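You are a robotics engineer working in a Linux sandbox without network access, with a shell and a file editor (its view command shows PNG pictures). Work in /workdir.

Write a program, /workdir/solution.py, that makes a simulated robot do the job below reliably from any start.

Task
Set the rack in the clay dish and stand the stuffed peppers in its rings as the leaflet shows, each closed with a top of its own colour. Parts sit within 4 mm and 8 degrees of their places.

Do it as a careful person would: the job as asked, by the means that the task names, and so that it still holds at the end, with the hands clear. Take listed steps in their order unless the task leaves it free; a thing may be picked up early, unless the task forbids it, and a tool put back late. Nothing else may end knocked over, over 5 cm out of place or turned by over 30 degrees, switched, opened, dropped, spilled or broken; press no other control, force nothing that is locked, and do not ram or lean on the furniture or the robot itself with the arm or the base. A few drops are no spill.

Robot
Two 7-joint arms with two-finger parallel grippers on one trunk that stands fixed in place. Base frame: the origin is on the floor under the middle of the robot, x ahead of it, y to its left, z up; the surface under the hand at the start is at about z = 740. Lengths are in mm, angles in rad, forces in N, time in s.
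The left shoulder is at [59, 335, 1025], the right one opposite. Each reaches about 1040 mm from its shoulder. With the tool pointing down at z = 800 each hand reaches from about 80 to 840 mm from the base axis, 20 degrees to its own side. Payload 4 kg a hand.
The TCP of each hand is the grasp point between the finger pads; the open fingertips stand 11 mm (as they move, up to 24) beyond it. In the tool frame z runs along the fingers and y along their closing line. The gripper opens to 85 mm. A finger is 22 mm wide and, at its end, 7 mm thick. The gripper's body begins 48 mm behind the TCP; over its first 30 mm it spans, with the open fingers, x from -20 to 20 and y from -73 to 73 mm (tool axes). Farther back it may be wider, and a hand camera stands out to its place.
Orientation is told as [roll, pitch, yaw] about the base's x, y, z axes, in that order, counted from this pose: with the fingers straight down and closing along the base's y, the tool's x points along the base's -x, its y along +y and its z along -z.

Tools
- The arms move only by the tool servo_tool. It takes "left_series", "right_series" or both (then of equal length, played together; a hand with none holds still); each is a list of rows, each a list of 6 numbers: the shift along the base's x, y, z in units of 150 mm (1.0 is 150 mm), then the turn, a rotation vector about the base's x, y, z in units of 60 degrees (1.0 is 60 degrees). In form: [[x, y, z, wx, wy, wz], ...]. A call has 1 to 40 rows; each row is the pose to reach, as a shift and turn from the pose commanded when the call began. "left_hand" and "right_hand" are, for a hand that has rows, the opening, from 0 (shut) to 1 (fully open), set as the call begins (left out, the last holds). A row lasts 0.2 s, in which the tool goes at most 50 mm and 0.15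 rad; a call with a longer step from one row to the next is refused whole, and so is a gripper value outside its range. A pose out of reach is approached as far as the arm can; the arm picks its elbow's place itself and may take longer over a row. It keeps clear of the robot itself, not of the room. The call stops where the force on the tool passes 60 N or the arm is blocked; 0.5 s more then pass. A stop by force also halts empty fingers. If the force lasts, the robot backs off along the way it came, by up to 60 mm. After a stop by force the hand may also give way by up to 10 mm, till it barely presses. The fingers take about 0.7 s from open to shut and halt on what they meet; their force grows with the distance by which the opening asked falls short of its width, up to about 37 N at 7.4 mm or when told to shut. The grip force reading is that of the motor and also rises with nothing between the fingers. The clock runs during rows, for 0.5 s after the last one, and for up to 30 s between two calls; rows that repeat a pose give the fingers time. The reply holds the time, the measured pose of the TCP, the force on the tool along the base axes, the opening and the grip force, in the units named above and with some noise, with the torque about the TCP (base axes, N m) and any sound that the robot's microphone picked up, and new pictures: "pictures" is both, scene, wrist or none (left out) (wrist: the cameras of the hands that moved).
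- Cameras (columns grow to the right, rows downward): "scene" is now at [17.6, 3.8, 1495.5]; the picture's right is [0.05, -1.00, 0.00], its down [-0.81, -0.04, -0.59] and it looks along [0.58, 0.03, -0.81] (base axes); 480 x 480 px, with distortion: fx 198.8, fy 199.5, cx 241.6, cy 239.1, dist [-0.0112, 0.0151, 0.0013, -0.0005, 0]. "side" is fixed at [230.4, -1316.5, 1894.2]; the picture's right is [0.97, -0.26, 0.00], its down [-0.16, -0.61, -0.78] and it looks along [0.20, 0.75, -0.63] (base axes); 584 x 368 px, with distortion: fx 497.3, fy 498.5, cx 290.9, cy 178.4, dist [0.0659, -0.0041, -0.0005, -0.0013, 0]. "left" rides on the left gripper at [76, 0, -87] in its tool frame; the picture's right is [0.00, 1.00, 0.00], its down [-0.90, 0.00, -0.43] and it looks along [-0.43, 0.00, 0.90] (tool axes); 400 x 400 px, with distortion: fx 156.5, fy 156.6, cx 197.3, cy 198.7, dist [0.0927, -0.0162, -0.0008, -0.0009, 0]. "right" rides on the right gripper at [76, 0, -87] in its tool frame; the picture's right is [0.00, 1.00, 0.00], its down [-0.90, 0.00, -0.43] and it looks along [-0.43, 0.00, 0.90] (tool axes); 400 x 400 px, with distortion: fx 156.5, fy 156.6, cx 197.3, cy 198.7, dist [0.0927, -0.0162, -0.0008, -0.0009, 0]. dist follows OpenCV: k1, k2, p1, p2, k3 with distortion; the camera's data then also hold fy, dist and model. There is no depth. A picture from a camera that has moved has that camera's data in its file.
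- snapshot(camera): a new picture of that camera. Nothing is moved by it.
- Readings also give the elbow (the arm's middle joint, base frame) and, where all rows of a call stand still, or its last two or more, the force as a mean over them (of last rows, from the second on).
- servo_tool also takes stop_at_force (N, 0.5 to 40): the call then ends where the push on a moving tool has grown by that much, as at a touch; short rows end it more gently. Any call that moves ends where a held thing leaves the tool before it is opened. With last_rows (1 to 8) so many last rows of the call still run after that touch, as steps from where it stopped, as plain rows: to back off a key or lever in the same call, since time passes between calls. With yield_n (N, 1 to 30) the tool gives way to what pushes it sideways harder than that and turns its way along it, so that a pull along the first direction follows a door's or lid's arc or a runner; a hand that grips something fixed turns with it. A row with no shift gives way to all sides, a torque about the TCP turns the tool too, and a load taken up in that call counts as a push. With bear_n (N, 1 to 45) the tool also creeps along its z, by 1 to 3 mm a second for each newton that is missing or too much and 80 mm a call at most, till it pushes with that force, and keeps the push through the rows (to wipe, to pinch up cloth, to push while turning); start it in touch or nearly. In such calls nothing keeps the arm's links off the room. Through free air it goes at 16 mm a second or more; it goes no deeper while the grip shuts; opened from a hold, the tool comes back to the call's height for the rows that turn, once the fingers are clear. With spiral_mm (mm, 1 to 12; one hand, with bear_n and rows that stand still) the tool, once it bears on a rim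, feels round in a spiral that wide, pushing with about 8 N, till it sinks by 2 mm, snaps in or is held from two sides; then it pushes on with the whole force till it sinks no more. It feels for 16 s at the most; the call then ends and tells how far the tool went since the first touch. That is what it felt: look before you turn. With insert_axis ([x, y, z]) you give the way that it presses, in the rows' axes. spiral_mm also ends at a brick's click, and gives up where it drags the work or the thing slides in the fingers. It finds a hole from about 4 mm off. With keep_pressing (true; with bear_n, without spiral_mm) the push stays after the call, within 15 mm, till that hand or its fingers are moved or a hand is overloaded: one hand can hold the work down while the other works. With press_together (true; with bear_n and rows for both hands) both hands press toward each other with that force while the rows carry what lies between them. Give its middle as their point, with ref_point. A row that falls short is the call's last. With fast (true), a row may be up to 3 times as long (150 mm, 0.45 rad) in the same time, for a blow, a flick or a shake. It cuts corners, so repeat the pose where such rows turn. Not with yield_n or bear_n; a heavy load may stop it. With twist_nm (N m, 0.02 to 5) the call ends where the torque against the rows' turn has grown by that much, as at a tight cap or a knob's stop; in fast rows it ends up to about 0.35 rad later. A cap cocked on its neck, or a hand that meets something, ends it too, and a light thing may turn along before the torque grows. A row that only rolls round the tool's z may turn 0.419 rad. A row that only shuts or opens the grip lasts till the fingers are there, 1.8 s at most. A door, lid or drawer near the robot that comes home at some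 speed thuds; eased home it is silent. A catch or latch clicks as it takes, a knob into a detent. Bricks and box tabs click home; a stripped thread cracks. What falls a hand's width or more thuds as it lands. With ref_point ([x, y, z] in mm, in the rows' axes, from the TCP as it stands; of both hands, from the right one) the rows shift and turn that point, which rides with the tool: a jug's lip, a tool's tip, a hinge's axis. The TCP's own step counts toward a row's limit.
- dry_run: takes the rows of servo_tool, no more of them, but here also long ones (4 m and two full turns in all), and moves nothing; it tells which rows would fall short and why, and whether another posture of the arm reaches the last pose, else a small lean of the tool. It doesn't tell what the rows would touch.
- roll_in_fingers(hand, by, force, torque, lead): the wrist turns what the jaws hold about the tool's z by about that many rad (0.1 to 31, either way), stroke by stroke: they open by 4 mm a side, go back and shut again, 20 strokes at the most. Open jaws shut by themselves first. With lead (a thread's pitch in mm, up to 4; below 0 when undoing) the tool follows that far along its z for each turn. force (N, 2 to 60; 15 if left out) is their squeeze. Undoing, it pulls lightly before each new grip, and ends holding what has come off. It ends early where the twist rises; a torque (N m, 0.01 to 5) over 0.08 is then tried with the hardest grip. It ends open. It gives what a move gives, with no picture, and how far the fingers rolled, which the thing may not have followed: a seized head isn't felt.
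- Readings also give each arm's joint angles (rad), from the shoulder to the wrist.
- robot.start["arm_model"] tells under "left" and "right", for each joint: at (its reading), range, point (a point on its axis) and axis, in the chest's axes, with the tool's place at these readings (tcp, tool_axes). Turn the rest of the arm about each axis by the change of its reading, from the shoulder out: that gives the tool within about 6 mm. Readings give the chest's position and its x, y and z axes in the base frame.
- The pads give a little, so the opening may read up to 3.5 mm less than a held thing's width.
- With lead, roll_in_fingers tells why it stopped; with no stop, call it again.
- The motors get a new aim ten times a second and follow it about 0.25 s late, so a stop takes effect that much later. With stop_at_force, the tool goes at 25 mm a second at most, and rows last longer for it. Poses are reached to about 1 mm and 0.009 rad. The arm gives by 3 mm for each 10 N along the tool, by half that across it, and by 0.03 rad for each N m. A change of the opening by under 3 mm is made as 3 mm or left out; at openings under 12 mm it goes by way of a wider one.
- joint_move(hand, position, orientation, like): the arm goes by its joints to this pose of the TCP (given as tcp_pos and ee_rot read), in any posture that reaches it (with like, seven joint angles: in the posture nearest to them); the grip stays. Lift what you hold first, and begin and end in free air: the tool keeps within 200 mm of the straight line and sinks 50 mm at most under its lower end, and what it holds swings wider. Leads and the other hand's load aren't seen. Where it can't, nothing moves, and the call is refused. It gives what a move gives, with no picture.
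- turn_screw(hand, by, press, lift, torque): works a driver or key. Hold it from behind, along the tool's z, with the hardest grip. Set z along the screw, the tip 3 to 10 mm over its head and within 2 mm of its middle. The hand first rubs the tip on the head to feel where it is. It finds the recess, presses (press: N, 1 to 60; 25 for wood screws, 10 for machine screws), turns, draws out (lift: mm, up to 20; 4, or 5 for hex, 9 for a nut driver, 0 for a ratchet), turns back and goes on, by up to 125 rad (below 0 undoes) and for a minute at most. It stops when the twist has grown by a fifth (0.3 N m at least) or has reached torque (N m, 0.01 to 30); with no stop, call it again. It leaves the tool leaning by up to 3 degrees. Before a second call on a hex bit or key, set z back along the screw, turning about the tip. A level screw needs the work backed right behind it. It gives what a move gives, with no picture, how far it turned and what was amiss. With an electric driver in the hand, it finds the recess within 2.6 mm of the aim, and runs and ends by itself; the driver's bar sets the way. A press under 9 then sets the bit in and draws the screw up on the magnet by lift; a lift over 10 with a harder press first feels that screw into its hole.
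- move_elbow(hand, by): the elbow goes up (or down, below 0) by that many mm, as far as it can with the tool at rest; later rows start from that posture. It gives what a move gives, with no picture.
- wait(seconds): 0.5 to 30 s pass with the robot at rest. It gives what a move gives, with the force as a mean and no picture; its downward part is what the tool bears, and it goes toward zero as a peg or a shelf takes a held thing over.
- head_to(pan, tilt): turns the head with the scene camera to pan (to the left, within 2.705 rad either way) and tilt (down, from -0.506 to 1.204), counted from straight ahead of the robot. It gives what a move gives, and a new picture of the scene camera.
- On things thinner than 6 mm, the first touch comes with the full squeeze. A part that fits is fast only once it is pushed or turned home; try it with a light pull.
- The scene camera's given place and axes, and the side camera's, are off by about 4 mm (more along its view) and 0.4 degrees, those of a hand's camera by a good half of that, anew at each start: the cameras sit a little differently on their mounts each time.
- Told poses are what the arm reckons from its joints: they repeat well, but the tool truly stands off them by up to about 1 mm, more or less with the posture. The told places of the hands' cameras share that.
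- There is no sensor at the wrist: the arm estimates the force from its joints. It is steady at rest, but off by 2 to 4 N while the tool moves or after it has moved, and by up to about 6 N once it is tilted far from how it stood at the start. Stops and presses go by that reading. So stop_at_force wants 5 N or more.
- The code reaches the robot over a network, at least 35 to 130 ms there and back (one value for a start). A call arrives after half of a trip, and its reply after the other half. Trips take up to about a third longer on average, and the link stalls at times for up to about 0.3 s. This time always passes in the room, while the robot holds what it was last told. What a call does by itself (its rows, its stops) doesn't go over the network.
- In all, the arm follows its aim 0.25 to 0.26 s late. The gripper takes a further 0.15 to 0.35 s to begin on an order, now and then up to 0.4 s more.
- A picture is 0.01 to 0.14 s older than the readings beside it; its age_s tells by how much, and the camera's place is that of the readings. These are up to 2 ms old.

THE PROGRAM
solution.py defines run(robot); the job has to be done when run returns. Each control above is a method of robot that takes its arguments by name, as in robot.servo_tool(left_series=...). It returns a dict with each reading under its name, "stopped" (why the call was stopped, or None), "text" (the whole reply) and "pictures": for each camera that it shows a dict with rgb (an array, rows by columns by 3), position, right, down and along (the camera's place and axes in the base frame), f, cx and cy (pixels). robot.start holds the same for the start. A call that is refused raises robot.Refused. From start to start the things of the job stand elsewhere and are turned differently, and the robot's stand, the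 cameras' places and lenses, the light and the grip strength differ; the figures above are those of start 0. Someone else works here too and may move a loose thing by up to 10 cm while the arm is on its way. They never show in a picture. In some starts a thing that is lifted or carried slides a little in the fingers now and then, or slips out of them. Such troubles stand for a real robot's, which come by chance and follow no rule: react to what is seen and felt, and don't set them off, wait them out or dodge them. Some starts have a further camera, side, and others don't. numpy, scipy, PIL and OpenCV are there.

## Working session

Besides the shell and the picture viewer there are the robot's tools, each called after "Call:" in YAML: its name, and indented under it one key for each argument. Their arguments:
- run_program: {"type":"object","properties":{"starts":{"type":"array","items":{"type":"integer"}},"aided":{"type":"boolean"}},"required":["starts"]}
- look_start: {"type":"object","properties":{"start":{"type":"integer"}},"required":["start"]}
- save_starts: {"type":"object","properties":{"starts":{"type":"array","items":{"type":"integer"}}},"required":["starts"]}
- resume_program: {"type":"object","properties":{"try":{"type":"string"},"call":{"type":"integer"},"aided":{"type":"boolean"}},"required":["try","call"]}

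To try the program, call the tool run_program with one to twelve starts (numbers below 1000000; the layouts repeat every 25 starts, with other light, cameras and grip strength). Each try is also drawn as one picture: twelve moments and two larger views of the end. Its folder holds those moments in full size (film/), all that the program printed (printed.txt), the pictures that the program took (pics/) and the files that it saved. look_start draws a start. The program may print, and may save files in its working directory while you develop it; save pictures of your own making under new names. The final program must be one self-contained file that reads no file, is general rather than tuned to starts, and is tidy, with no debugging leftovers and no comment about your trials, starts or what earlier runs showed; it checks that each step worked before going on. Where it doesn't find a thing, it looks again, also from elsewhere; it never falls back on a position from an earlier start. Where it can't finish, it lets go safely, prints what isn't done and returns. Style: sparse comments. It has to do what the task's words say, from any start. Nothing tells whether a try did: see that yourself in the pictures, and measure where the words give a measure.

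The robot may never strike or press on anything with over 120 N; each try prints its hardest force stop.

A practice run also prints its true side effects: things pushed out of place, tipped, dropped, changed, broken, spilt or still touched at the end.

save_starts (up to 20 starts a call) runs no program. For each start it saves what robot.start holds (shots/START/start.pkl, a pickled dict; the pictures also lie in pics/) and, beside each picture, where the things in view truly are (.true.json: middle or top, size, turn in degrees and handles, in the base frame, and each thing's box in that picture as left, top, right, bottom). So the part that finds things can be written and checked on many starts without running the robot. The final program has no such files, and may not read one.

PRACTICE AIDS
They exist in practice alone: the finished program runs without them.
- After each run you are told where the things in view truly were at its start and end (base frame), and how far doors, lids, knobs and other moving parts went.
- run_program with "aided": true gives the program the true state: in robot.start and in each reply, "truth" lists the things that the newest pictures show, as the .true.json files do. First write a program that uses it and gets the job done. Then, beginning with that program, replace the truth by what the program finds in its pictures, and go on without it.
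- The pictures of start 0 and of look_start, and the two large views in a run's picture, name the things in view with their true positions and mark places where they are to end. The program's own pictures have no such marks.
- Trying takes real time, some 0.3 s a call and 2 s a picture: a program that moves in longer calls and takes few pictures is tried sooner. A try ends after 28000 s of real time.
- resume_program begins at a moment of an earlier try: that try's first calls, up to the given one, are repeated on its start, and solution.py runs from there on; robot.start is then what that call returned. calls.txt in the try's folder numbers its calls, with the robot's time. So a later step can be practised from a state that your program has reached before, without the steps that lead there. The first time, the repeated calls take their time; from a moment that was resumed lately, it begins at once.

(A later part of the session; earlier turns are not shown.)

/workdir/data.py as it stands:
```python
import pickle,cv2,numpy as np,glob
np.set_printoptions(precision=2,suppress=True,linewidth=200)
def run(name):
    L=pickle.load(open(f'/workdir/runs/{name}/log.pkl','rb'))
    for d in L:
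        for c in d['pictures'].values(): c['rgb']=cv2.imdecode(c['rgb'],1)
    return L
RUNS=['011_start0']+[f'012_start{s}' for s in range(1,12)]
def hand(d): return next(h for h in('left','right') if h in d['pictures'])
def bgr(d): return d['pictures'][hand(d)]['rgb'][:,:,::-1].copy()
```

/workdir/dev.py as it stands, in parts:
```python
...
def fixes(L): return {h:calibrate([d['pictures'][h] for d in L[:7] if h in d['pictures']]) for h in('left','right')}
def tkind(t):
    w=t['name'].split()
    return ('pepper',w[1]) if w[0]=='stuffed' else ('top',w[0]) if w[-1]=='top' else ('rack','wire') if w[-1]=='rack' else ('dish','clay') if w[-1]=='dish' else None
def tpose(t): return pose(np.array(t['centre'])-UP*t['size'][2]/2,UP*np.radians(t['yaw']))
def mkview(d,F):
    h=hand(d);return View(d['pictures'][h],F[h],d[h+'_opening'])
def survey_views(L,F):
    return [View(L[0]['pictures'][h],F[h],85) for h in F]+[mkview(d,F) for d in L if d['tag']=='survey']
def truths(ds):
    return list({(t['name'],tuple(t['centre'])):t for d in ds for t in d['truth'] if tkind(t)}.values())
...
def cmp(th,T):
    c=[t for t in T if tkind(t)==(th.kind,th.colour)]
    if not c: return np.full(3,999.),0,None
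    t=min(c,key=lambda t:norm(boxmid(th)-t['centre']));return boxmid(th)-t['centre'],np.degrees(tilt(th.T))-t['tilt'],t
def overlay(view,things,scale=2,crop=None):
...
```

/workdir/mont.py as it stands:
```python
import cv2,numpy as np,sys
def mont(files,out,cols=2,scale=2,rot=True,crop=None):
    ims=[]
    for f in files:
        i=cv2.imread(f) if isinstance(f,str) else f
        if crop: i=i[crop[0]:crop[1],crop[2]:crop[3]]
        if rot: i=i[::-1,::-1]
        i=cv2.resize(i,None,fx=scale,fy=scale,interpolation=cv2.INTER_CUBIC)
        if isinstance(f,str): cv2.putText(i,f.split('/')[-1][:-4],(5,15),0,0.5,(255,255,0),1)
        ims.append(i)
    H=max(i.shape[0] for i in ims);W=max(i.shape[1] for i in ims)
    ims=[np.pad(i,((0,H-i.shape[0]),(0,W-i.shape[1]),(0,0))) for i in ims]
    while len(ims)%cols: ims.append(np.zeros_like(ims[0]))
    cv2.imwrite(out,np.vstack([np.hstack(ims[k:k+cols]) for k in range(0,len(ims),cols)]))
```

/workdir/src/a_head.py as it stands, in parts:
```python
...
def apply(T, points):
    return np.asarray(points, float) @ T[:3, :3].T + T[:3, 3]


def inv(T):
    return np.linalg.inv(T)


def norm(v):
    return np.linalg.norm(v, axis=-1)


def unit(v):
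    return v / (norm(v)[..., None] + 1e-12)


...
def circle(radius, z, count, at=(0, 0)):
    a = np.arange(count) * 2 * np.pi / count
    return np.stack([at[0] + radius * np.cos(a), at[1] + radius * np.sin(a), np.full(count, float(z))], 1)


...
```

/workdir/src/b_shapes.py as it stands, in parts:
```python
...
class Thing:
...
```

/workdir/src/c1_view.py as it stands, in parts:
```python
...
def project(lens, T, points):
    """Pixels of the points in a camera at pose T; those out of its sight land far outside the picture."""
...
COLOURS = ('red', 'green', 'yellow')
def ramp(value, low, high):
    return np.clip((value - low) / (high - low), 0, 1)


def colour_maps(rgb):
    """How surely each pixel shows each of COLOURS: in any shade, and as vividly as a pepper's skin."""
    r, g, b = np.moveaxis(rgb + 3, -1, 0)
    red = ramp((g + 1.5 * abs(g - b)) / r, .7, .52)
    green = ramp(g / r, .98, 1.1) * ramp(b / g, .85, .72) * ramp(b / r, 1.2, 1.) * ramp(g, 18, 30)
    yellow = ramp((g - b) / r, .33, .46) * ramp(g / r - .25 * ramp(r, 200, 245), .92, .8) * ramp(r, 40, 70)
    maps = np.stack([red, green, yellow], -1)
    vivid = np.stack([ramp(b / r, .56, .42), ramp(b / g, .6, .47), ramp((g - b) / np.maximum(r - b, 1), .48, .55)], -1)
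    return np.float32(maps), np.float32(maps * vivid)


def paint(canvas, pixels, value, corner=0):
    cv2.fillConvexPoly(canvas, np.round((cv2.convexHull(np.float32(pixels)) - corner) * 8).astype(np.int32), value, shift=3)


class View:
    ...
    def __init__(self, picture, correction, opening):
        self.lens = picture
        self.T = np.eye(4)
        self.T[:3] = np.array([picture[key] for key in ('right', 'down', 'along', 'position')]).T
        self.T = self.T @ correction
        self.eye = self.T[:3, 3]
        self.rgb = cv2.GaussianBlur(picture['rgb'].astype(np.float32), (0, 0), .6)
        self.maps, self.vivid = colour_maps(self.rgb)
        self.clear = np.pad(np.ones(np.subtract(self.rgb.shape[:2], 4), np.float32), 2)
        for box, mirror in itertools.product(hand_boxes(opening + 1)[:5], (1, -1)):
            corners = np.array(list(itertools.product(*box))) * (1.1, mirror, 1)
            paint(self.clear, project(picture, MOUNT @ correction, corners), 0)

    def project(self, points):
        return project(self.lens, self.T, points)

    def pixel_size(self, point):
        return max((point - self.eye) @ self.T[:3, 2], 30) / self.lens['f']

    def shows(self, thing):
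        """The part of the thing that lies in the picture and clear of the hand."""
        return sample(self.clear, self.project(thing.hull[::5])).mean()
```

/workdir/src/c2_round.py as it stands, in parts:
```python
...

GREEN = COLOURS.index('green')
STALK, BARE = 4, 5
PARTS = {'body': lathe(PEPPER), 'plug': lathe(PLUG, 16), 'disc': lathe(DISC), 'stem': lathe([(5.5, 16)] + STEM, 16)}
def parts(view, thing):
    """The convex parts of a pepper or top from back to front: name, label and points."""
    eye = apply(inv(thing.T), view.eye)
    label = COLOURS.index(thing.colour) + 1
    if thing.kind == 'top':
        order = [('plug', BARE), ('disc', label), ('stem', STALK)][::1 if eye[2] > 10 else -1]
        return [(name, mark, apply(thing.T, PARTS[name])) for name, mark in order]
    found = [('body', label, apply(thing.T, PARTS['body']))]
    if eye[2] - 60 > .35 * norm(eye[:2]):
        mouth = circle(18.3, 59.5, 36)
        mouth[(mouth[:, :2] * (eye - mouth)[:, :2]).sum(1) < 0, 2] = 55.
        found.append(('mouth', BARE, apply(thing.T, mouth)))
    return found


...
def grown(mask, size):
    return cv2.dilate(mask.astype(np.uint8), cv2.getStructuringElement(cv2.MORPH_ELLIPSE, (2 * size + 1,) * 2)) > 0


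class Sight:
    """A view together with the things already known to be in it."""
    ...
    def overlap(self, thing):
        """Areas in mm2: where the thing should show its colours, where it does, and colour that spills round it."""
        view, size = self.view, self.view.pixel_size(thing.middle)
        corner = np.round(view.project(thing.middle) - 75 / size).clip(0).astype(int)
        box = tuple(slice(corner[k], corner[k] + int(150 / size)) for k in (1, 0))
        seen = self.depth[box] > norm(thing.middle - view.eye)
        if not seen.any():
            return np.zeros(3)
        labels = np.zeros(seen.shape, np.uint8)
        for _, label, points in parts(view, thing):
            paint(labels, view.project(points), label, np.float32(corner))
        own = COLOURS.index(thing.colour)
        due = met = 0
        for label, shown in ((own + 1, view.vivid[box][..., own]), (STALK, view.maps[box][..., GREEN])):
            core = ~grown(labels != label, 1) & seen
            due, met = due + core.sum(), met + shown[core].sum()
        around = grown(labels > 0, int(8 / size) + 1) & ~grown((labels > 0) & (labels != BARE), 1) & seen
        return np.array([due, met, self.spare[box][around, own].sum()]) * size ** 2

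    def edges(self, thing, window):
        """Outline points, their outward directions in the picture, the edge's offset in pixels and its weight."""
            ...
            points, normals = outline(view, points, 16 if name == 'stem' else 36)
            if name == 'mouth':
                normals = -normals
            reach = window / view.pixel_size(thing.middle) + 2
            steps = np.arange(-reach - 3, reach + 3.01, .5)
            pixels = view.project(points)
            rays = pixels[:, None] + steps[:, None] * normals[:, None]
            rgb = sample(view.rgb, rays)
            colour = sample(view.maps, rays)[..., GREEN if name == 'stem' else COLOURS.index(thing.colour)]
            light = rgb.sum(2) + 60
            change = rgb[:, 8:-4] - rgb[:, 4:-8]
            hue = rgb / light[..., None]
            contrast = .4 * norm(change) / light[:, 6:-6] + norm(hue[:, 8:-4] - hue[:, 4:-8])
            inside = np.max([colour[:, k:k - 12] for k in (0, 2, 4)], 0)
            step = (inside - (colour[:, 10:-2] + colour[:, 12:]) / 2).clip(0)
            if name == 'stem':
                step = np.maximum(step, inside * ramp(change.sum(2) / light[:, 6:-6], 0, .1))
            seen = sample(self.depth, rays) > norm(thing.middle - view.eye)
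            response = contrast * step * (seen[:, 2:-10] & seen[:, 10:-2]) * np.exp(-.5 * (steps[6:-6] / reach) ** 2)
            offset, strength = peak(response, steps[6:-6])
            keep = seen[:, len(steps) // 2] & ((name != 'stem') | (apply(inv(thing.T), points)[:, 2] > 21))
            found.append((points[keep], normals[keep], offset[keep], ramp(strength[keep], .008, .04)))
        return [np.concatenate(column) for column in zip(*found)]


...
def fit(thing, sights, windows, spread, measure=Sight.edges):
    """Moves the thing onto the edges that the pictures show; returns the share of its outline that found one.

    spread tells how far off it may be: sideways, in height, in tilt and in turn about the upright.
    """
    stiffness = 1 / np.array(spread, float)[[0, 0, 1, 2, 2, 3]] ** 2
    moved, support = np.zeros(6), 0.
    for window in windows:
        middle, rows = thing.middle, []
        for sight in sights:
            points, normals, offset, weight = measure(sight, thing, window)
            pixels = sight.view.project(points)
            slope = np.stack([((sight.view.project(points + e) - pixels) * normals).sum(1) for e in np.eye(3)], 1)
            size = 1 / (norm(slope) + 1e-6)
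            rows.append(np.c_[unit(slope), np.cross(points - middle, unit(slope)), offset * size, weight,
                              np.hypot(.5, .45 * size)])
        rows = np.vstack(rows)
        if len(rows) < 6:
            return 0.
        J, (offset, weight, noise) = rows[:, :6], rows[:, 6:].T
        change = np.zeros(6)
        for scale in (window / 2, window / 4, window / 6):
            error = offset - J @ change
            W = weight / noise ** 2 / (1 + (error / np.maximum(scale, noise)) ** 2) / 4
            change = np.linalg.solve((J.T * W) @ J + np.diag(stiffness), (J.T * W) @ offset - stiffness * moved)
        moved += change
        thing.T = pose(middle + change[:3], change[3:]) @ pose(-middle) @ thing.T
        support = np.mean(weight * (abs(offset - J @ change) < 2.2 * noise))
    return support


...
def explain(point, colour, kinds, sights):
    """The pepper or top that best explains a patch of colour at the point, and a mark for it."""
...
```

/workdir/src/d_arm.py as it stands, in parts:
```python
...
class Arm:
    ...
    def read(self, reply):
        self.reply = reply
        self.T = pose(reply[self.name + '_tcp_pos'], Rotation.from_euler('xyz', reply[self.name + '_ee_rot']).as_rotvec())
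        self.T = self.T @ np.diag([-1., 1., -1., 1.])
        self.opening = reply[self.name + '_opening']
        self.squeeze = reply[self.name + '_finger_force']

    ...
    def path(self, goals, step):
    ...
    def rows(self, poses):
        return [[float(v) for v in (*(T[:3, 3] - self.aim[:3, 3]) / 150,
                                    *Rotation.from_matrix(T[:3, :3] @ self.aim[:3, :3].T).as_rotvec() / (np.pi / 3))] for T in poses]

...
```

View /workdir/pics/m.png

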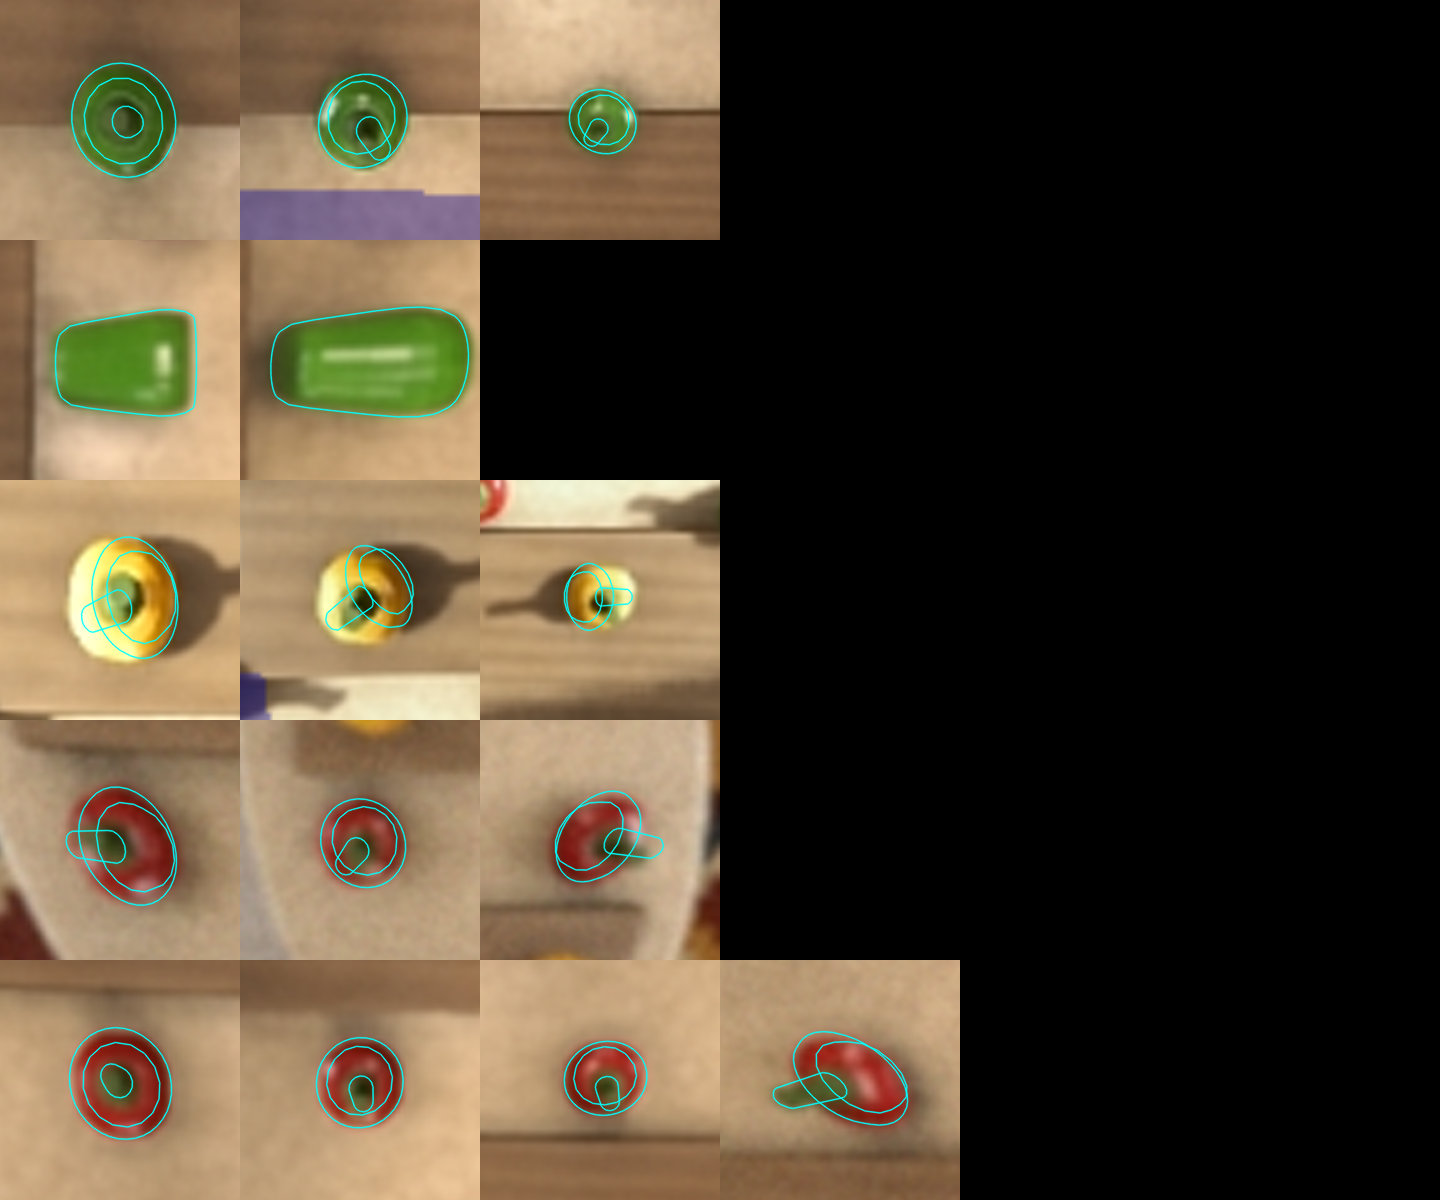

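```bash
cd /workdir; python - <<'E'
s=open('src/c1_view.py').read()
i=s.index('def colour_maps');j=s.index('def paint')
s=s[:i]+'''def colour_maps(rgb):
    """How surely each pixel shows each of COLOURS: in any shade (and the stems' olive), and as vividly as a pepper."""
    r, g, b = np.moveaxis(rgb + 3, -1, 0)
    red = ramp((g + 1.5 * abs(g - b)) / r, .7, .52)
    green = ramp(g / r, .98, 1.1) * ramp(b / g, .85, .72) * ramp(g, 18, 30)
    yellow = ramp((g - b) / r, .33, .46) * ramp(g / r - .25 * ramp(r, 200, 245), .92, .8) * ramp(r, 40, 70)
    olive = ramp(g / r, .82, 1.) * ramp(b / g, .85, .7) * ramp(r, 230, 190)
    sunlit = ramp(r, 238, 250) * ramp(g, 225, 245) * ramp((g - b) / r, .02, .4)
    vivid = [red * ramp(b / r, .56, .42), green * ramp(b / g, .6, .47), yellow * ramp((g - b) / np.maximum(r - b, 1), .48, .55)]
    return np.float32(np.stack([red, green, np.maximum(yellow, sunlit), olive], -1)), np.float32(np.stack(vivid, -1))


'''+s[j:]
s=s.replace("        self.clear = np.pad","        self.glare = self.rgb[..., :2].min(2) > 235\n        self.clear = np.pad")
open('src/c1_view.py','w').write(s)
s=open('src/c2_round.py').read()
s=s.replace("GREEN = COLOURS.index('green')\n","")
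s=s.replace("view.maps[box][..., GREEN]","view.maps[box][..., -1]").replace("core = ~grown(labels != label, 1) & seen","core = ~grown(labels != label, 1) & seen & ~view.glare[box]")
s=s.replace("[..., GREEN if name","[..., -1 if name")
open('src/c2_round.py','w').write(s)
E
cat > /tmp/t3.py <<'E'
import sys;sys.path.insert(0,'/workdir')
from dev import *
from collections import defaultdict
R=defaultdict(list);rng=np.random.default_rng(0);t0=time.time();n=0
for s in range(12):
    L=run(RUNS[s]);F=fixes(L)
    for i,d in enumerate(L):
        if d['tag']!='look2' or d['thing'][1] not in COLOURS: continue
        kind,col,T0=d['thing'];tr=truths([d]);th=Thing(kind,col,T0);e,_,t=cmp(th,tr)
        if norm(e)>2 or norm(cmp(th,truths([L[i-1]]))[0])>2: continue
        V=[mkview(L[i-1],F),mkview(d,F)]
        if min(v.shows(th) for v in V)<.5: continue
        known=[Thing(*tkind(x),tpose(x)) for x in truths([d,L[i-1]]) if x['centre']!=t['centre'] and tkind(x)[1] in COLOURS and norm(np.subtract(x['centre'],t['centre']))>5]
        S=[Sight(v,known) for v in V]
        m,g=explain(th.middle+rng.normal(0,3,3),col,[kind],S);n+=1
        if g is None: print(s,i,'NONE',th);continue
        e,dt,_=cmp(g,[t]);R[kind,t['tilt']>3].append([m,*e,dt])
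        if norm(e[:2])>2 or abs(e[2])>5 or abs(dt)>8 or m<.65: print(s,i,th,round(m,2),e,round(dt),t['tilt'])
for k,v in R.items(): v=np.array(v);print(k,len(v),'mean',v.mean(0),'sd',v.std(0))
print((time.time()-t0)/n)
E
python /tmp/t3.py
```

```text
0 18 yellow pepper 0.84 [-3.22  1.53  2.11] 12 0
0 25 red pepper 0.75 [0.16 4.09 1.46] 12 0
0 32 NONE red pepper
0 39 green pepper 0.88 [-2.69  2.25  2.8 ] 12 0
0 46 NONE green pepper
0 53 green pepper 0.85 [-2.37  2.19  2.2 ] 10 0
0 60 green pepper 0.87 [-1.69  3.68  2.31] 12 0
0 88 green top 0.95 [ 0.88 -1.31 -2.44] 10 0
0 95 green top 0.94 [ 1.5  -0.02 -1.56] 9 0
0 102 green top 0.91 [-3.26  2.04  2.36] 20 0
0 109 green top 0.93 [ 2.85 -0.75 -3.95] 13 0
1 18 NONE yellow pepper
1 25 NONE red pepper
1 32 NONE red pepper
1 39 green pepper 0.84 [-3.28  3.29  2.45] 11 0
1 46 NONE green pepper
1 53 NONE green pepper
1 60 NONE green pepper
1 88 green top 0.95 [ 0.76 -0.17 -2.42] 9 0
1 95 green top 0.91 [-2.28 -3.75 -1.04] 20 0
1 102 green top 0.91 [ 0.6   3.25 -0.75] 18 0
2 18 NONE yellow pepper
2 25 red pepper 0.69 [3.65 0.73 2.53] 12 0
2 32 NONE red pepper
2 39 green pepper 0.72 [-3.68 -0.94  0.46] 11 0
2 46 green pepper 0.72 [-3.   -0.16  1.96] 10 0
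2 53 NONE green pepper
2 60 green pepper 0.64 [-3.63  0.08  0.77] 11 0
2 67 yellow top 0.95 [-0.54 -2.08  1.03] 2 0
2 76 red top 0.89 [ 0.85 -1.81 -5.28] 8 0
2 83 green top 0.96 [ 1.43 -0.91 -3.07] 10 0
2 90 green top 0.93 [1.94 2.38 1.04] 22 0
2 97 green top 0.92 [ 2.21 -0.75 -1.36] 4 40
2 99 green top 0.89 [-1.13 -1.37 -0.03] 11 12
3 18 yellow pepper 0.8 [-4.69  1.31  2.12] 14 0
3 25 NONE red pepper
3 32 NONE red pepper
3 39 NONE green pepper
3 46 NONE green pepper
3 56 green pepper 0.86 [-2.9   3.77  2.82] 12 0
3 63 green pepper 0.81 [-4.22  1.71  1.06] 12 0
3 72 red top 0.87 [-1.65  1.47 -4.34] 4 0
3 79 red top 0.89 [ 1.62  0.4  -7.77] 6 0
3 86 green top 0.96 [ 0.98  0.18 -3.29] 9 0
3 93 green top 0.93 [-4.22  3.64  0.48] 22 0
3 100 green top 0.94 [-0.39 -1.89 -2.64] 16 0
3 107 green top 0.92 [-4.27  2.04 -0.59] 20 0
4 18 yellow pepper 0.79 [-3.27  3.15  2.91] 14 0
4 27 red pepper 0.6 [-3.35  2.47  0.86] 13 0
4 34 NONE red pepper
4 41 NONE green pepper
4 48 NONE green pepper
4 55 green pepper 0.74 [-2.38  4.93  2.08] 14 0
4 62 NONE green pepper
4 76 red top 0.9 [-0.54  3.16 -2.65] 5 0
4 83 red top 0.82 [ 1.96 -0.78 -8.84] 0 11
4 88 red top 0.85 [ 1.21 -0.7  -9.11] 6 0
4 95 green top 0.9 [-0.09 -6.64 -0.22] 33 0
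4 102 green top 0.96 [ 1.71  0.53 -2.54] 10 0
4 109 green top 0.93 [-3.09  1.74 -0.86] 16 0
4 116 green top 0.92 [ 0.27  4.62 -1.63] 21 0
5 18 yellow pepper 0.83 [-3.56  3.87  3.25] 14 0
5 25 red pepper 0.61 [-4.95  2.99  2.24] 14 0
5 32 NONE red pepper
5 37 red pepper 0.94 [-1.7   1.88 -4.96] 0 83
5 39 NONE green pepper
5 46 NONE green pepper
5 53 NONE green pepper
5 60 green pepper 0.95 [-1.65  2.07 -3.36] -1 83
5 69 red top 0.81 [-0.34  1.86 -8.44] 5 0
5 76 green top 0.94 [-0.02  4.08  0.78] 16 0
5 82 green top 0.93 [-0.42  4.61  0.87] 16 0
5 91 green top 0.91 [ 4.56  0.86 -3.08] 20 0
6 18 yellow pepper 0.83 [-0.81  3.55  2.26] 13 0
6 25 NONE red pepper
6 32 NONE red pepper
6 39 green pepper 0.86 [-0.76  2.74  1.8 ] 10 0
6 46 NONE green pepper
6 53 NONE green pepper
6 60 NONE green pepper
6 67 yellow top 0.92 [-0.49  2.63 -5.28] 5 0
6 74 red top 0.88 [ 0.66  1.24 -5.06] 5 0
6 88 green top 0.92 [-0.11 -0.79 -3.01] 12 0
6 95 green top 0.89 [-1.85  4.91 -5.38] 15 0
6 102 green top 0.9 [-1.25  0.08 -0.65] 9 12
6 104 green top 0.92 [-1.93  3.05  0.32] 17 0
7 21 NONE yellow pepper
7 28 NONE red pepper
7 35 NONE red pepper
7 42 green pepper 0.78 [-3.02  3.69  3.12] 12 0
7 49 green pepper 0.72 [-4.08  3.47  2.94] 13 0
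7 56 NONE green pepper
7 63 NONE green pepper
7 77 red top 0.85 [-1.17  2.9  -6.84] 8 0
7 86 green top 0.89 [-4.96 -1.19 -1.64] 25 0
7 93 green top 0.92 [-0.66 -0.68 -1.15] 10 0
7 100 green top 0.9 [-0.27  2.8   0.61] 18 0
7 107 green top 0.89 [ 0.32 -2.1  -3.33] 14 0
8 18 yellow pepper 0.86 [-0.79  5.52  0.88] 14 0
8 25 NONE red pepper
8 32 NONE red pepper
8 39 NONE green pepper
8 46 NONE green pepper
8 53 green pepper 0.79 [ 2.04  2.74 -0.24] 8 0
8 60 green pepper 0.77 [2.92 4.17 2.92] 9 0
8 83 green top 0.91 [-3.52  0.47 -0.15] 19 0
8 92 green top 0.92 [ 0.75  2.02 -3.07] 2 45
9 24 NONE yellow pepper
9 31 red pepper 0.57 [-1.13  2.14  0.93] 12 0
9 38 NONE red pepper
9 45 NONE green pepper
9 52 NONE green pepper
9 59 green pepper 0.68 [-1.92  2.99 -1.55] 10 0
9 66 NONE green pepper
9 73 yellow top 0.93 [ 0.86  0.24 -5.55] 4 0
9 80 red top 0.8 [-0.53  0.04 -5.47] 1 11
9 87 red top 0.89 [-1.25 -0.06 -5.01] 4 0
9 94 green top 0.91 [-3.03  2.84  0.37] 20 0
9 101 green top 0.89 [-2.1   3.64 -3.59] 21 0
9 108 green top 0.89 [ 0.18  3.05 -2.94] 20 0
9 115 green top 0.88 [-2.51  1.63 -0.89] 17 0
10 18 NONE yellow pepper
10 25 NONE red pepper
10 32 red pepper 0.72 [-2.34  4.01  2.77] 13 0
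10 39 NONE green pepper
10 46 green pepper 0.83 [-1.68  3.29  3.64] 13 0
10 53 green pepper 0.81 [-1.15  3.87  2.72] 12 0
10 70 green pepper 0.71 [-2.02  0.71  0.56] 8 0
10 77 yellow top 0.75 [ -3.83   7.86 -11.65] 11 0
10 92 yellow top 0.8 [  2.23   6.6  -18.14] 18 0
10 97 red top 0.78 [  1.74   2.37 -13.51] 3 0
10 102 red top 0.78 [  3.28   2.62 -14.33] 3 0
10 107 red top 0.76 [  4.8    2.56 -16.35] 1 0
10 112 red top 0.7 [  5.08   2.2  -14.87] 3 0
10 124 green top 0.92 [-1.34 -1.98 -1.14] 12 0
10 131 green top 0.93 [ 0.6   4.09 -0.41] 20 0
10 138 green top 0.93 [-1.45 -2.02 -2.53] 12 0
10 145 green top 0.8 [ -0.5   11.72 -11.39] 1 34
11 18 yellow pepper 0.79 [-0.38  3.15  2.48] 14 0
11 25 red pepper 0.73 [0.57 2.56 2.19] 12 0
11 32 NONE red pepper
11 39 NONE green pepper
11 46 NONE green pepper
11 53 green pepper 0.85 [-1.21  2.18  3.3 ] 12 0
11 60 green pepper 0.84 [-0.75  2.54  1.95] 11 0
11 78 green top 0.94 [ 1.84 -2.13 -0.73] 9 0
11 85 green top 0.95 [-3.39 -0.09 -1.1 ] 18 0
11 92 green top 0.92 [ 0.91  2.64 -0.61] 18 0
11 99 green top 0.92 [ 3.42  2.97 -1.58] 18 0
('pepper', False) 36 mean [ 0.77 -1.87  2.6   1.96 11.61] sd [0.08 1.95 1.48 1.08 1.83]
('top', False) 73 mean [ 0.9  -0.18  1.03 -3.17 11.02] sd [0.05 2.05 2.34 4.23 7.35]
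('top', True) 18 mean [ 0.87  0.19  0.58 -3.47  3.17] sd [0.05 1.02 2.86 2.83 2.65]
('pepper', True) 2 mean [ 0.94 -1.67  1.98 -4.16 -0.63] sd [0.   0.02 0.1  0.8  0.62]
0.126707323526932
```

```bash
cd /workdir
cat > /tmp/t4.py <<'E'
import sys;sys.path.insert(0,'/workdir')
from dev import *
ims=[]
for s,i in [(0,18),(0,39),(6,39),(0,102),(4,88),(10,102)]:
    L=run(RUNS[s]);F=fixes(L);d=L[i];th=Thing(*d['thing']);row=[]
    for k in (i-1,i,i+1):
        v=mkview(L[k],F);r=34/v.pixel_size(th.middle);p=apply(th.T,(0,0,45 if th.kind=='pepper' else 10))
        row.append(cv2.resize(overlay(v,[th],6,(p,r*1.15)),(250,250),interpolation=cv2.INTER_AREA))
    ims+=row
mont(ims,'pics/m.png',6,1,False)
E
python /tmp/t4.py
```

```text
(no output)
```

View /workdir/pics/m.png

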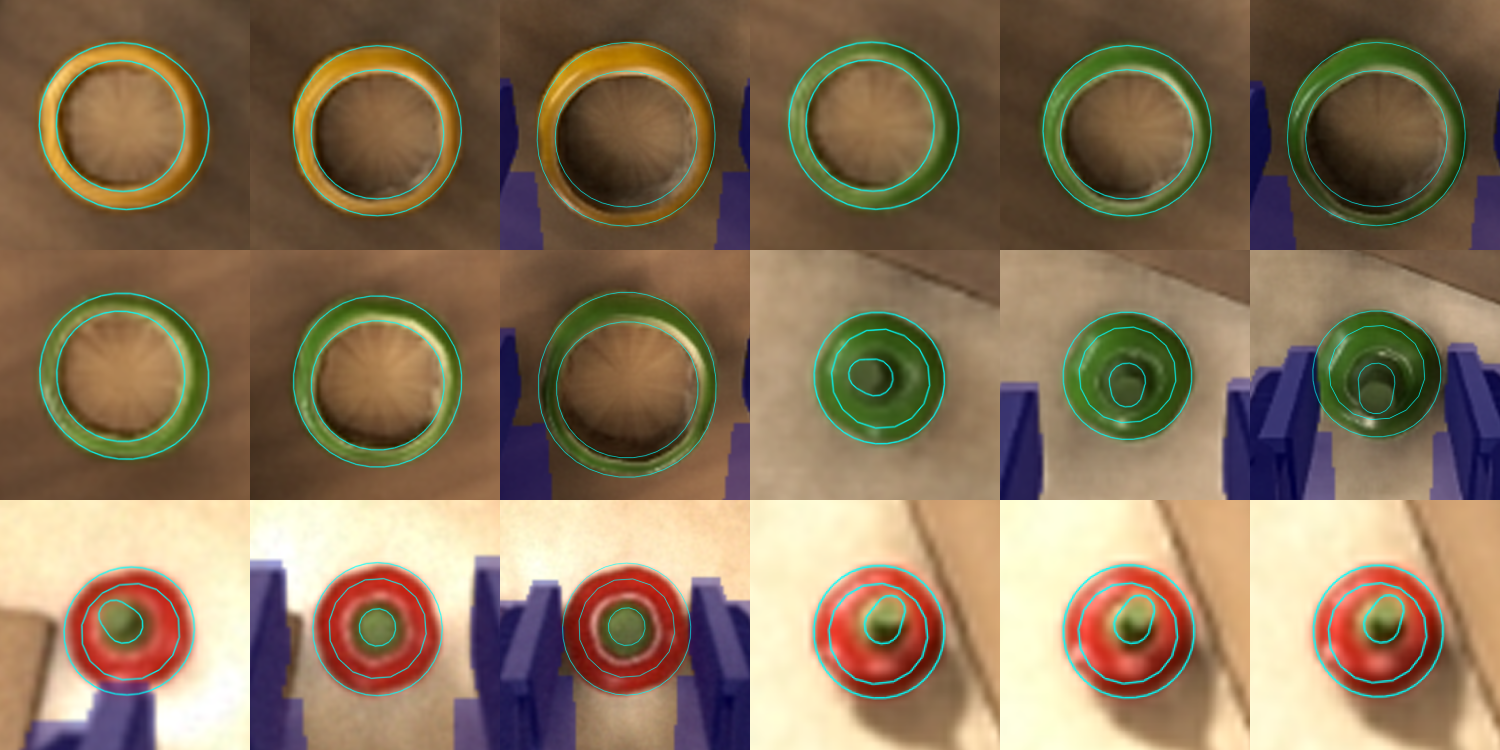

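```bash
cd /workdir; python - <<'E'
s=open('src/c2_round.py').read()
s=s.replace("mouth = circle(18.3, 59.5, 36)","mouth = circle(18.8, 59.5, 36)").replace("< 0, 2] = 55.","< 0, 2] = 56.")
s=s.replace('''            core = ~grown(labels != label, 1) & seen & ~view.glare[box]
            due, met = due + core.sum(), met + shown[core].sum()
''','''            core = cv2.blur(np.float32(labels == label), (5, 5)) ** 2 * (labels == label) * seen * ~view.glare[box]
            due, met = due + core.sum(), met + (core * cv2.dilate(shown, np.ones((3, 3)))).sum()
''')
s=s.replace('''                step = np.maximum(step, inside * ramp(change.sum(2) / light[:, 6:-6], 0, .1))
''','''                pale = rgb[..., 2] / (rgb.max(2) + 5)
                step = np.maximum(step, inside * ramp(pale[:, 3:-9] - pale[:, 9:-3], 0, .1))
''')
s=s.replace("stiffness = 1 / np.array(spread, float)[[0, 0, 1, 2, 2, 3]] ** 2\n    moved, support = np.zeros(6), 0.","stiffness = 1 / np.array([*spread, .6])[[0, 0, 1, 2, 2, 3, 4]] ** 2\n    moved, support = np.zeros(7), 0.")
s=s.replace("unit(slope)), offset * size, weight,","unit(slope)), size, offset * size, weight,")
s=s.replace("J, (offset, weight, noise) = rows[:, :6], rows[:, 6:].T\n        change = np.zeros(6)","J, (offset, weight, noise) = rows[:, :7], rows[:, 7:].T\n        change = np.zeros(7)")
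s=s.replace("moved += change\n","moved[:6] += change[:6]\n").replace("change[3:]) @","change[3:6]) @")
s=s.replace("    spread tells how far off it may be: sideways, in height, in tilt and in turn about the upright.\n","    spread tells how far off it may be: sideways, in height, in tilt and in turn about the upright.\n    A seventh unknown takes up the blur and glare that shift all edges alike.\n")
open('src/c2_round.py','w').write(s)
E
cat > /tmp/t3.py <<'E'
import sys;sys.path.insert(0,'/workdir')
from dev import *
from collections import defaultdict
R=defaultdict(list);rng=np.random.default_rng(0);t0=time.time();n=0;bad=0
for s in range(12):
    L=run(RUNS[s]);F=fixes(L);SV=survey_views(L,F);T0s=truths(L[:8])
    for i,d in enumerate(L):
        if d['tag']!='look2' or d['thing'][1] not in COLOURS: continue
        kind,col,T0=d['thing'];tr=truths([d]);th=Thing(kind,col,T0);e,_,t=cmp(th,tr)
        if norm(e)>2 or norm(cmp(th,T0s)[0])>2: continue
        mk=lambda T:[Thing(*tkind(x),tpose(x)) for x in T if tkind(x)[1] in COLOURS and norm(np.subtract(x['centre'],t['centre']))>5]
        ob=[v for v in SV if v.shows(th)>.9 and .45<norm((v.eye-th.middle)[:2])/(v.eye[2]-770)<1.2][:2]
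        if len(ob)<2: continue
        S=[Sight(v,mk(T0s)) for v in ob]+[Sight(mkview(d,F),mk(tr))]
        m,g=explain(th.middle+rng.normal(0,3,3),col,[kind],S);n+=1
        if g is None: print(s,i,'NONE',th);continue
        e,dt,_=cmp(g,[t]);R[kind,col if t['tilt']<3 else 'tilted'].append([m,*e,dt])
        if norm(e[:2])>2.5 or abs(e[2])>4 or abs(dt)>9 or m<.65:
            bad+=1
            if bad<15: print(s,i,th,round(m,2),e,round(dt),t['tilt'])
for k,v in sorted(R.items()): v=np.array(v);print(k,len(v),'mean',v.mean(0),'sd',v.std(0))
print(bad,n,(time.time()-t0)/n)
E
python /tmp/t3.py
```

```text
1 67 yellow top 0.95 [-0.06  2.16 -4.92] 4 0
1 95 green top 0.94 [-3.85 -0.79 -1.21] 15 0
2 83 green top 0.94 [-0.49  0.94  1.31] 11 0
2 97 green top 0.94 [ 2.84 -0.79  0.08] 1 40
4 55 green pepper 0.82 [2.24 2.01 0.06] 3 0
4 62 green pepper 0.82 [ 1.92  2.1  -0.05] 1 0
5 39 green pepper 0.83 [-0.1   2.56  0.26] 6 0
6 32 red pepper 0.7 [-0.65  3.4   2.96] 8 0
6 60 green pepper 0.82 [-0.76  2.74  1.15] 7 0
6 95 green top 0.94 [-0.6   2.39 -4.06] 7 0
7 21 yellow pepper 0.8 [-1.39  2.92 -0.95] 7 0
7 42 green pepper 0.86 [-0.78  2.79 -0.69] 6 0
8 94 green top 0.94 [-1.95  0.6  -0.02] 10 0
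9 94 green top 0.94 [-2.48  0.68  0.49] 13 0
('pepper', 'green') 37 mean [0.84 0.53 0.69 0.14 3.14] sd [0.04 0.75 1.26 0.91 1.89]
('pepper', 'red') 21 mean [ 0.78  0.27  0.41 -0.08  2.5 ] sd [0.04 0.67 1.26 1.15 1.85]
('pepper', 'yellow') 9 mean [ 0.82 -0.04  0.6  -0.92  3.24] sd [0.06 0.86 1.27 1.85 2.24]
('top', 'green') 25 mean [ 0.94 -0.85  0.43 -0.21  5.35] sd [0.01 1.02 0.77 1.48 3.97]
('top', 'red') 3 mean [ 0.9  -0.3  -0.27 -0.48  2.23] sd [0.03 0.24 0.81 0.74 0.8 ]
('top', 'tilted') 10 mean [ 0.92  0.8  -0.01 -1.44  1.2 ] sd [0.03 0.89 0.87 0.89 1.32]
('top', 'yellow') 3 mean [ 0.94 -0.25  1.2  -2.43  2.86] sd [0.02 0.17 0.72 1.81 1.52]
16 108 0.19892777778484202
```

```bash
cd /workdir; cat > /tmp/t5.py <<'E'
import sys;sys.path.insert(0,'/workdir')
from dev import *
from collections import defaultdict
R=defaultdict(list)
for s in (0,1,2,3,6,8,9,11):
    L=run(RUNS[s]);F=fixes(L)
    for d in L:
        if d['tag'] not in('look1','look2','pre','after','aim'): continue
        v=mkview(d,F);T=[t for t in d['truth'] if tkind(t) and tkind(t)[1] in COLOURS]
        A=[Thing(*tkind(t),tpose(t)) for t in T]
        for t,th in zip(T,A):
            if t['tilt']>0 or th.T[2,3]>754 or v.pixel_size(th.middle)>1.5 or v.shows(th)<.9: continue
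            P,N,o,w=Sight(v,[x for x in A if x is not th]).edges(th,2.5)
            px=v.project(P);sl=np.stack([((v.project(P+e)-px)*N).sum(1) for e in np.eye(3)],1);mm=o/norm(sl);sl=unit(sl)
            Q=apply(inv(th.T),P);r=norm(Q[:,:2])
            for q,rr,m,ww,n in zip(Q,r,mm,w,sl):
                if ww>.8: R[th.kind,('mouth' if th.kind=='pepper' and q[2]>54 and rr<19.2 else 'stem' if rr<7 else 'body'),int(round(q[2]/(4 if th.kind=='pepper' else 2)))*(4 if th.kind=='pepper' else 2),int(round(n[2]*2))].append((m,rr,COLOURS.index(th.colour)))
for k,v in sorted(R.items()):
    v=np.array(v)
    if len(v)>60: print(k,len(v),'r %.1f'%v[:,1].mean(),'off %.2f'%np.median(v[:,0]),'mad %.2f'%np.median(abs(v[:,0]-np.median(v[:,0]))),np.array([np.median(v[v[:,2]==c,0]) if (v[:,2]==c).sum()>8 else np.nan for c in range(3)]))
E
python /tmp/t5.py
```

```text
('pepper', 'body', 4, -1) 361 r 18.3 off -0.57 mad 0.69 [-0.7  -0.56   nan]
('pepper', 'body', 4, 0) 143 r 18.3 off -1.29 mad 1.26 [-3.   -1.04   nan]
('pepper', 'body', 12, 0) 253 r 19.8 off -1.27 mad 0.92 [-1.88 -1.12   nan]
('pepper', 'body', 16, 0) 85 r 20.3 off -1.16 mad 0.83 [-1.8  -1.06   nan]
('pepper', 'body', 20, 0) 107 r 20.9 off -0.70 mad 0.73 [-1.31 -0.63   nan]
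('pepper', 'body', 24, 0) 118 r 21.4 off -0.90 mad 0.68 [-1.3  -0.89   nan]
('pepper', 'body', 28, 0) 91 r 21.9 off -0.90 mad 0.60 [-1.08 -0.9    nan]
('pepper', 'body', 32, 0) 101 r 22.4 off -0.63 mad 0.76 [-1.01 -0.55   nan]
('pepper', 'body', 36, 0) 330 r 22.8 off -0.29 mad 0.50 [-0.31 -0.34  0.33]
('pepper', 'body', 40, 0) 150 r 23.3 off -0.23 mad 0.62 [-0.97 -0.22   nan]
('pepper', 'body', 44, 0) 1209 r 23.7 off -0.19 mad 0.54 [-0.21 -0.25  0.21]
('pepper', 'body', 48, 0) 188 r 23.7 off -0.27 mad 0.53 [-0.39 -0.27   nan]
('pepper', 'body', 52, 0) 2116 r 23.6 off -0.23 mad 0.66 [-0.24 -0.25  0.29]
('pepper', 'body', 56, 0) 677 r 22.6 off 0.02 mad 0.55 [0.   0.02 0.3 ]
('pepper', 'body', 56, 1) 2329 r 22.5 off -0.00 mad 0.50 [-0.18  0.05 -0.09]
('pepper', 'body', 60, 1) 784 r 20.5 off 0.14 mad 0.52 [0.16 0.14  nan]
('pepper', 'mouth', 56, -1) 3220 r 18.7 off -0.49 mad 0.71 [-0.53 -0.52  0.23]
('pepper', 'mouth', 56, 0) 2600 r 18.7 off -0.09 mad 0.86 [-0.68  0.06  0.38]
('pepper', 'mouth', 60, 0) 1849 r 18.7 off -0.70 mad 0.82 [-1.16 -0.58 -0.96]
('pepper', 'mouth', 60, 1) 1604 r 18.7 off 0.06 mad 0.58 [-0.05  0.09   nan]
('top', 'body', 6, -1) 569 r 19.6 off -0.37 mad 0.61 [-0.55 -0.35  1.31]
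('top', 'body', 8, -1) 625 r 20.2 off -0.42 mad 0.59 [-0.74 -0.39  0.39]
('top', 'body', 8, 0) 4057 r 20.2 off -0.51 mad 0.56 [-0.7  -0.48 -0.28]
('top', 'body', 8, 1) 1130 r 20.2 off -0.34 mad 0.56 [-0.38 -0.32  0.37]
('top', 'body', 10, 1) 820 r 18.5 off -0.05 mad 0.66 [-0.44 -0.02 -0.9 ]
('top', 'stem', 22, 0) 100 r 5.1 off 0.66 mad 1.05 [0.69 0.71  nan]
('top', 'stem', 24, 0) 96 r 4.9 off 0.16 mad 1.34 [-0.61  0.61   nan]
('top', 'stem', 26, 0) 102 r 4.8 off -0.05 mad 1.34 [ 0.43 -0.05   nan]
('top', 'stem', 28, 0) 102 r 4.7 off -0.24 mad 0.96 [-0.14 -0.31   nan]
('top', 'stem', 30, 0) 105 r 4.5 off -0.34 mad 1.01 [ 0.06 -0.36   nan]
('top', 'stem', 32, 0) 99 r 4.4 off 0.29 mad 0.67 [0.3  0.21  nan]
('top', 'stem', 34, 0) 407 r 4.2 off 0.89 mad 0.57 [0.94 0.83 1.05]
('top', 'stem', 34, 1) 363 r 4.2 off 0.73 mad 0.52 [0.47 0.77  nan]
```

```bash
cd /workdir; python - <<'E'
s=open('src/b_shapes.py').read()
import re
s=re.sub(r"PEPPER = .*","PEPPER = [(14.5, 0), (17.4, 4), (18.7, 12), (20.1, 21), (22.4, 35), (23.6, 45), (23.5, 51), (22.6, 56.5), (20.6, 60)]",s)
s=re.sub(r"DISC = .*","DISC = [(19.3, 6), (20, 7.3), (18.5, 10.5), (15.5, 13), (9, 15)]",s)
s=re.sub(r"STEM = .*","STEM = [(4.7, 20), (4.6, 34), (4.2, 35.3)]",s)
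open('src/b_shapes.py','w').write(s)
s=open('src/c2_round.py').read()
s=s.replace("circle(18.8, 59.5, 36)","circle(19.1, 59.5, 36)")
open('src/c2_round.py','w').write(s)
E
python /tmp/t3.py | tail -8; python - <<'E'
from dev import *
ims=[]
for s,tag,k in [(0,'look1',0),(5,'look1',0),(7,'look1',1),(10,'look1',0),(2,'lift',0),(2,'aim',0),(10,'over',0),(2,'after',0),(10,'dish',0),(5,'dish',0),(7,'dish',0),(2,'dish',0)]:
    L=run(RUNS[s]);d=[d for d in L if d['tag']==tag][k];ims.append(bgr(d)[:300,20:380])
mont(ims,'pics/m.png',4,1.05,False)
E
```

```text
('pepper', 'green') 37 mean [ 0.84  0.48  0.71 -0.25  2.94] sd [0.03 0.77 1.3  0.93 1.91]
('pepper', 'red') 21 mean [ 0.8   0.32  0.36 -0.46  2.11] sd [0.04 0.62 1.17 1.1  1.48]
('pepper', 'yellow') 9 mean [ 0.82  0.05  0.61 -1.25  3.47] sd [0.06 0.95 1.4  1.76 2.38]
('top', 'green') 25 mean [ 0.95 -0.68  0.43 -0.39  3.99] sd [0.01 0.73 0.7  1.44 3.2 ]
('top', 'red') 3 mean [ 0.91 -0.22 -0.26 -0.77  1.61] sd [0.02 0.29 0.72 0.68 0.54]
('top', 'tilted') 10 mean [ 0.93  1.06 -0.04 -1.65  0.17] sd [0.03 0.91 0.91 0.87 0.94]
('top', 'yellow') 3 mean [ 0.94  0.06  1.   -2.42  3.18] sd [0.02 0.45 0.67 1.66 1.47]
13 108 0.20333897846716423
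```

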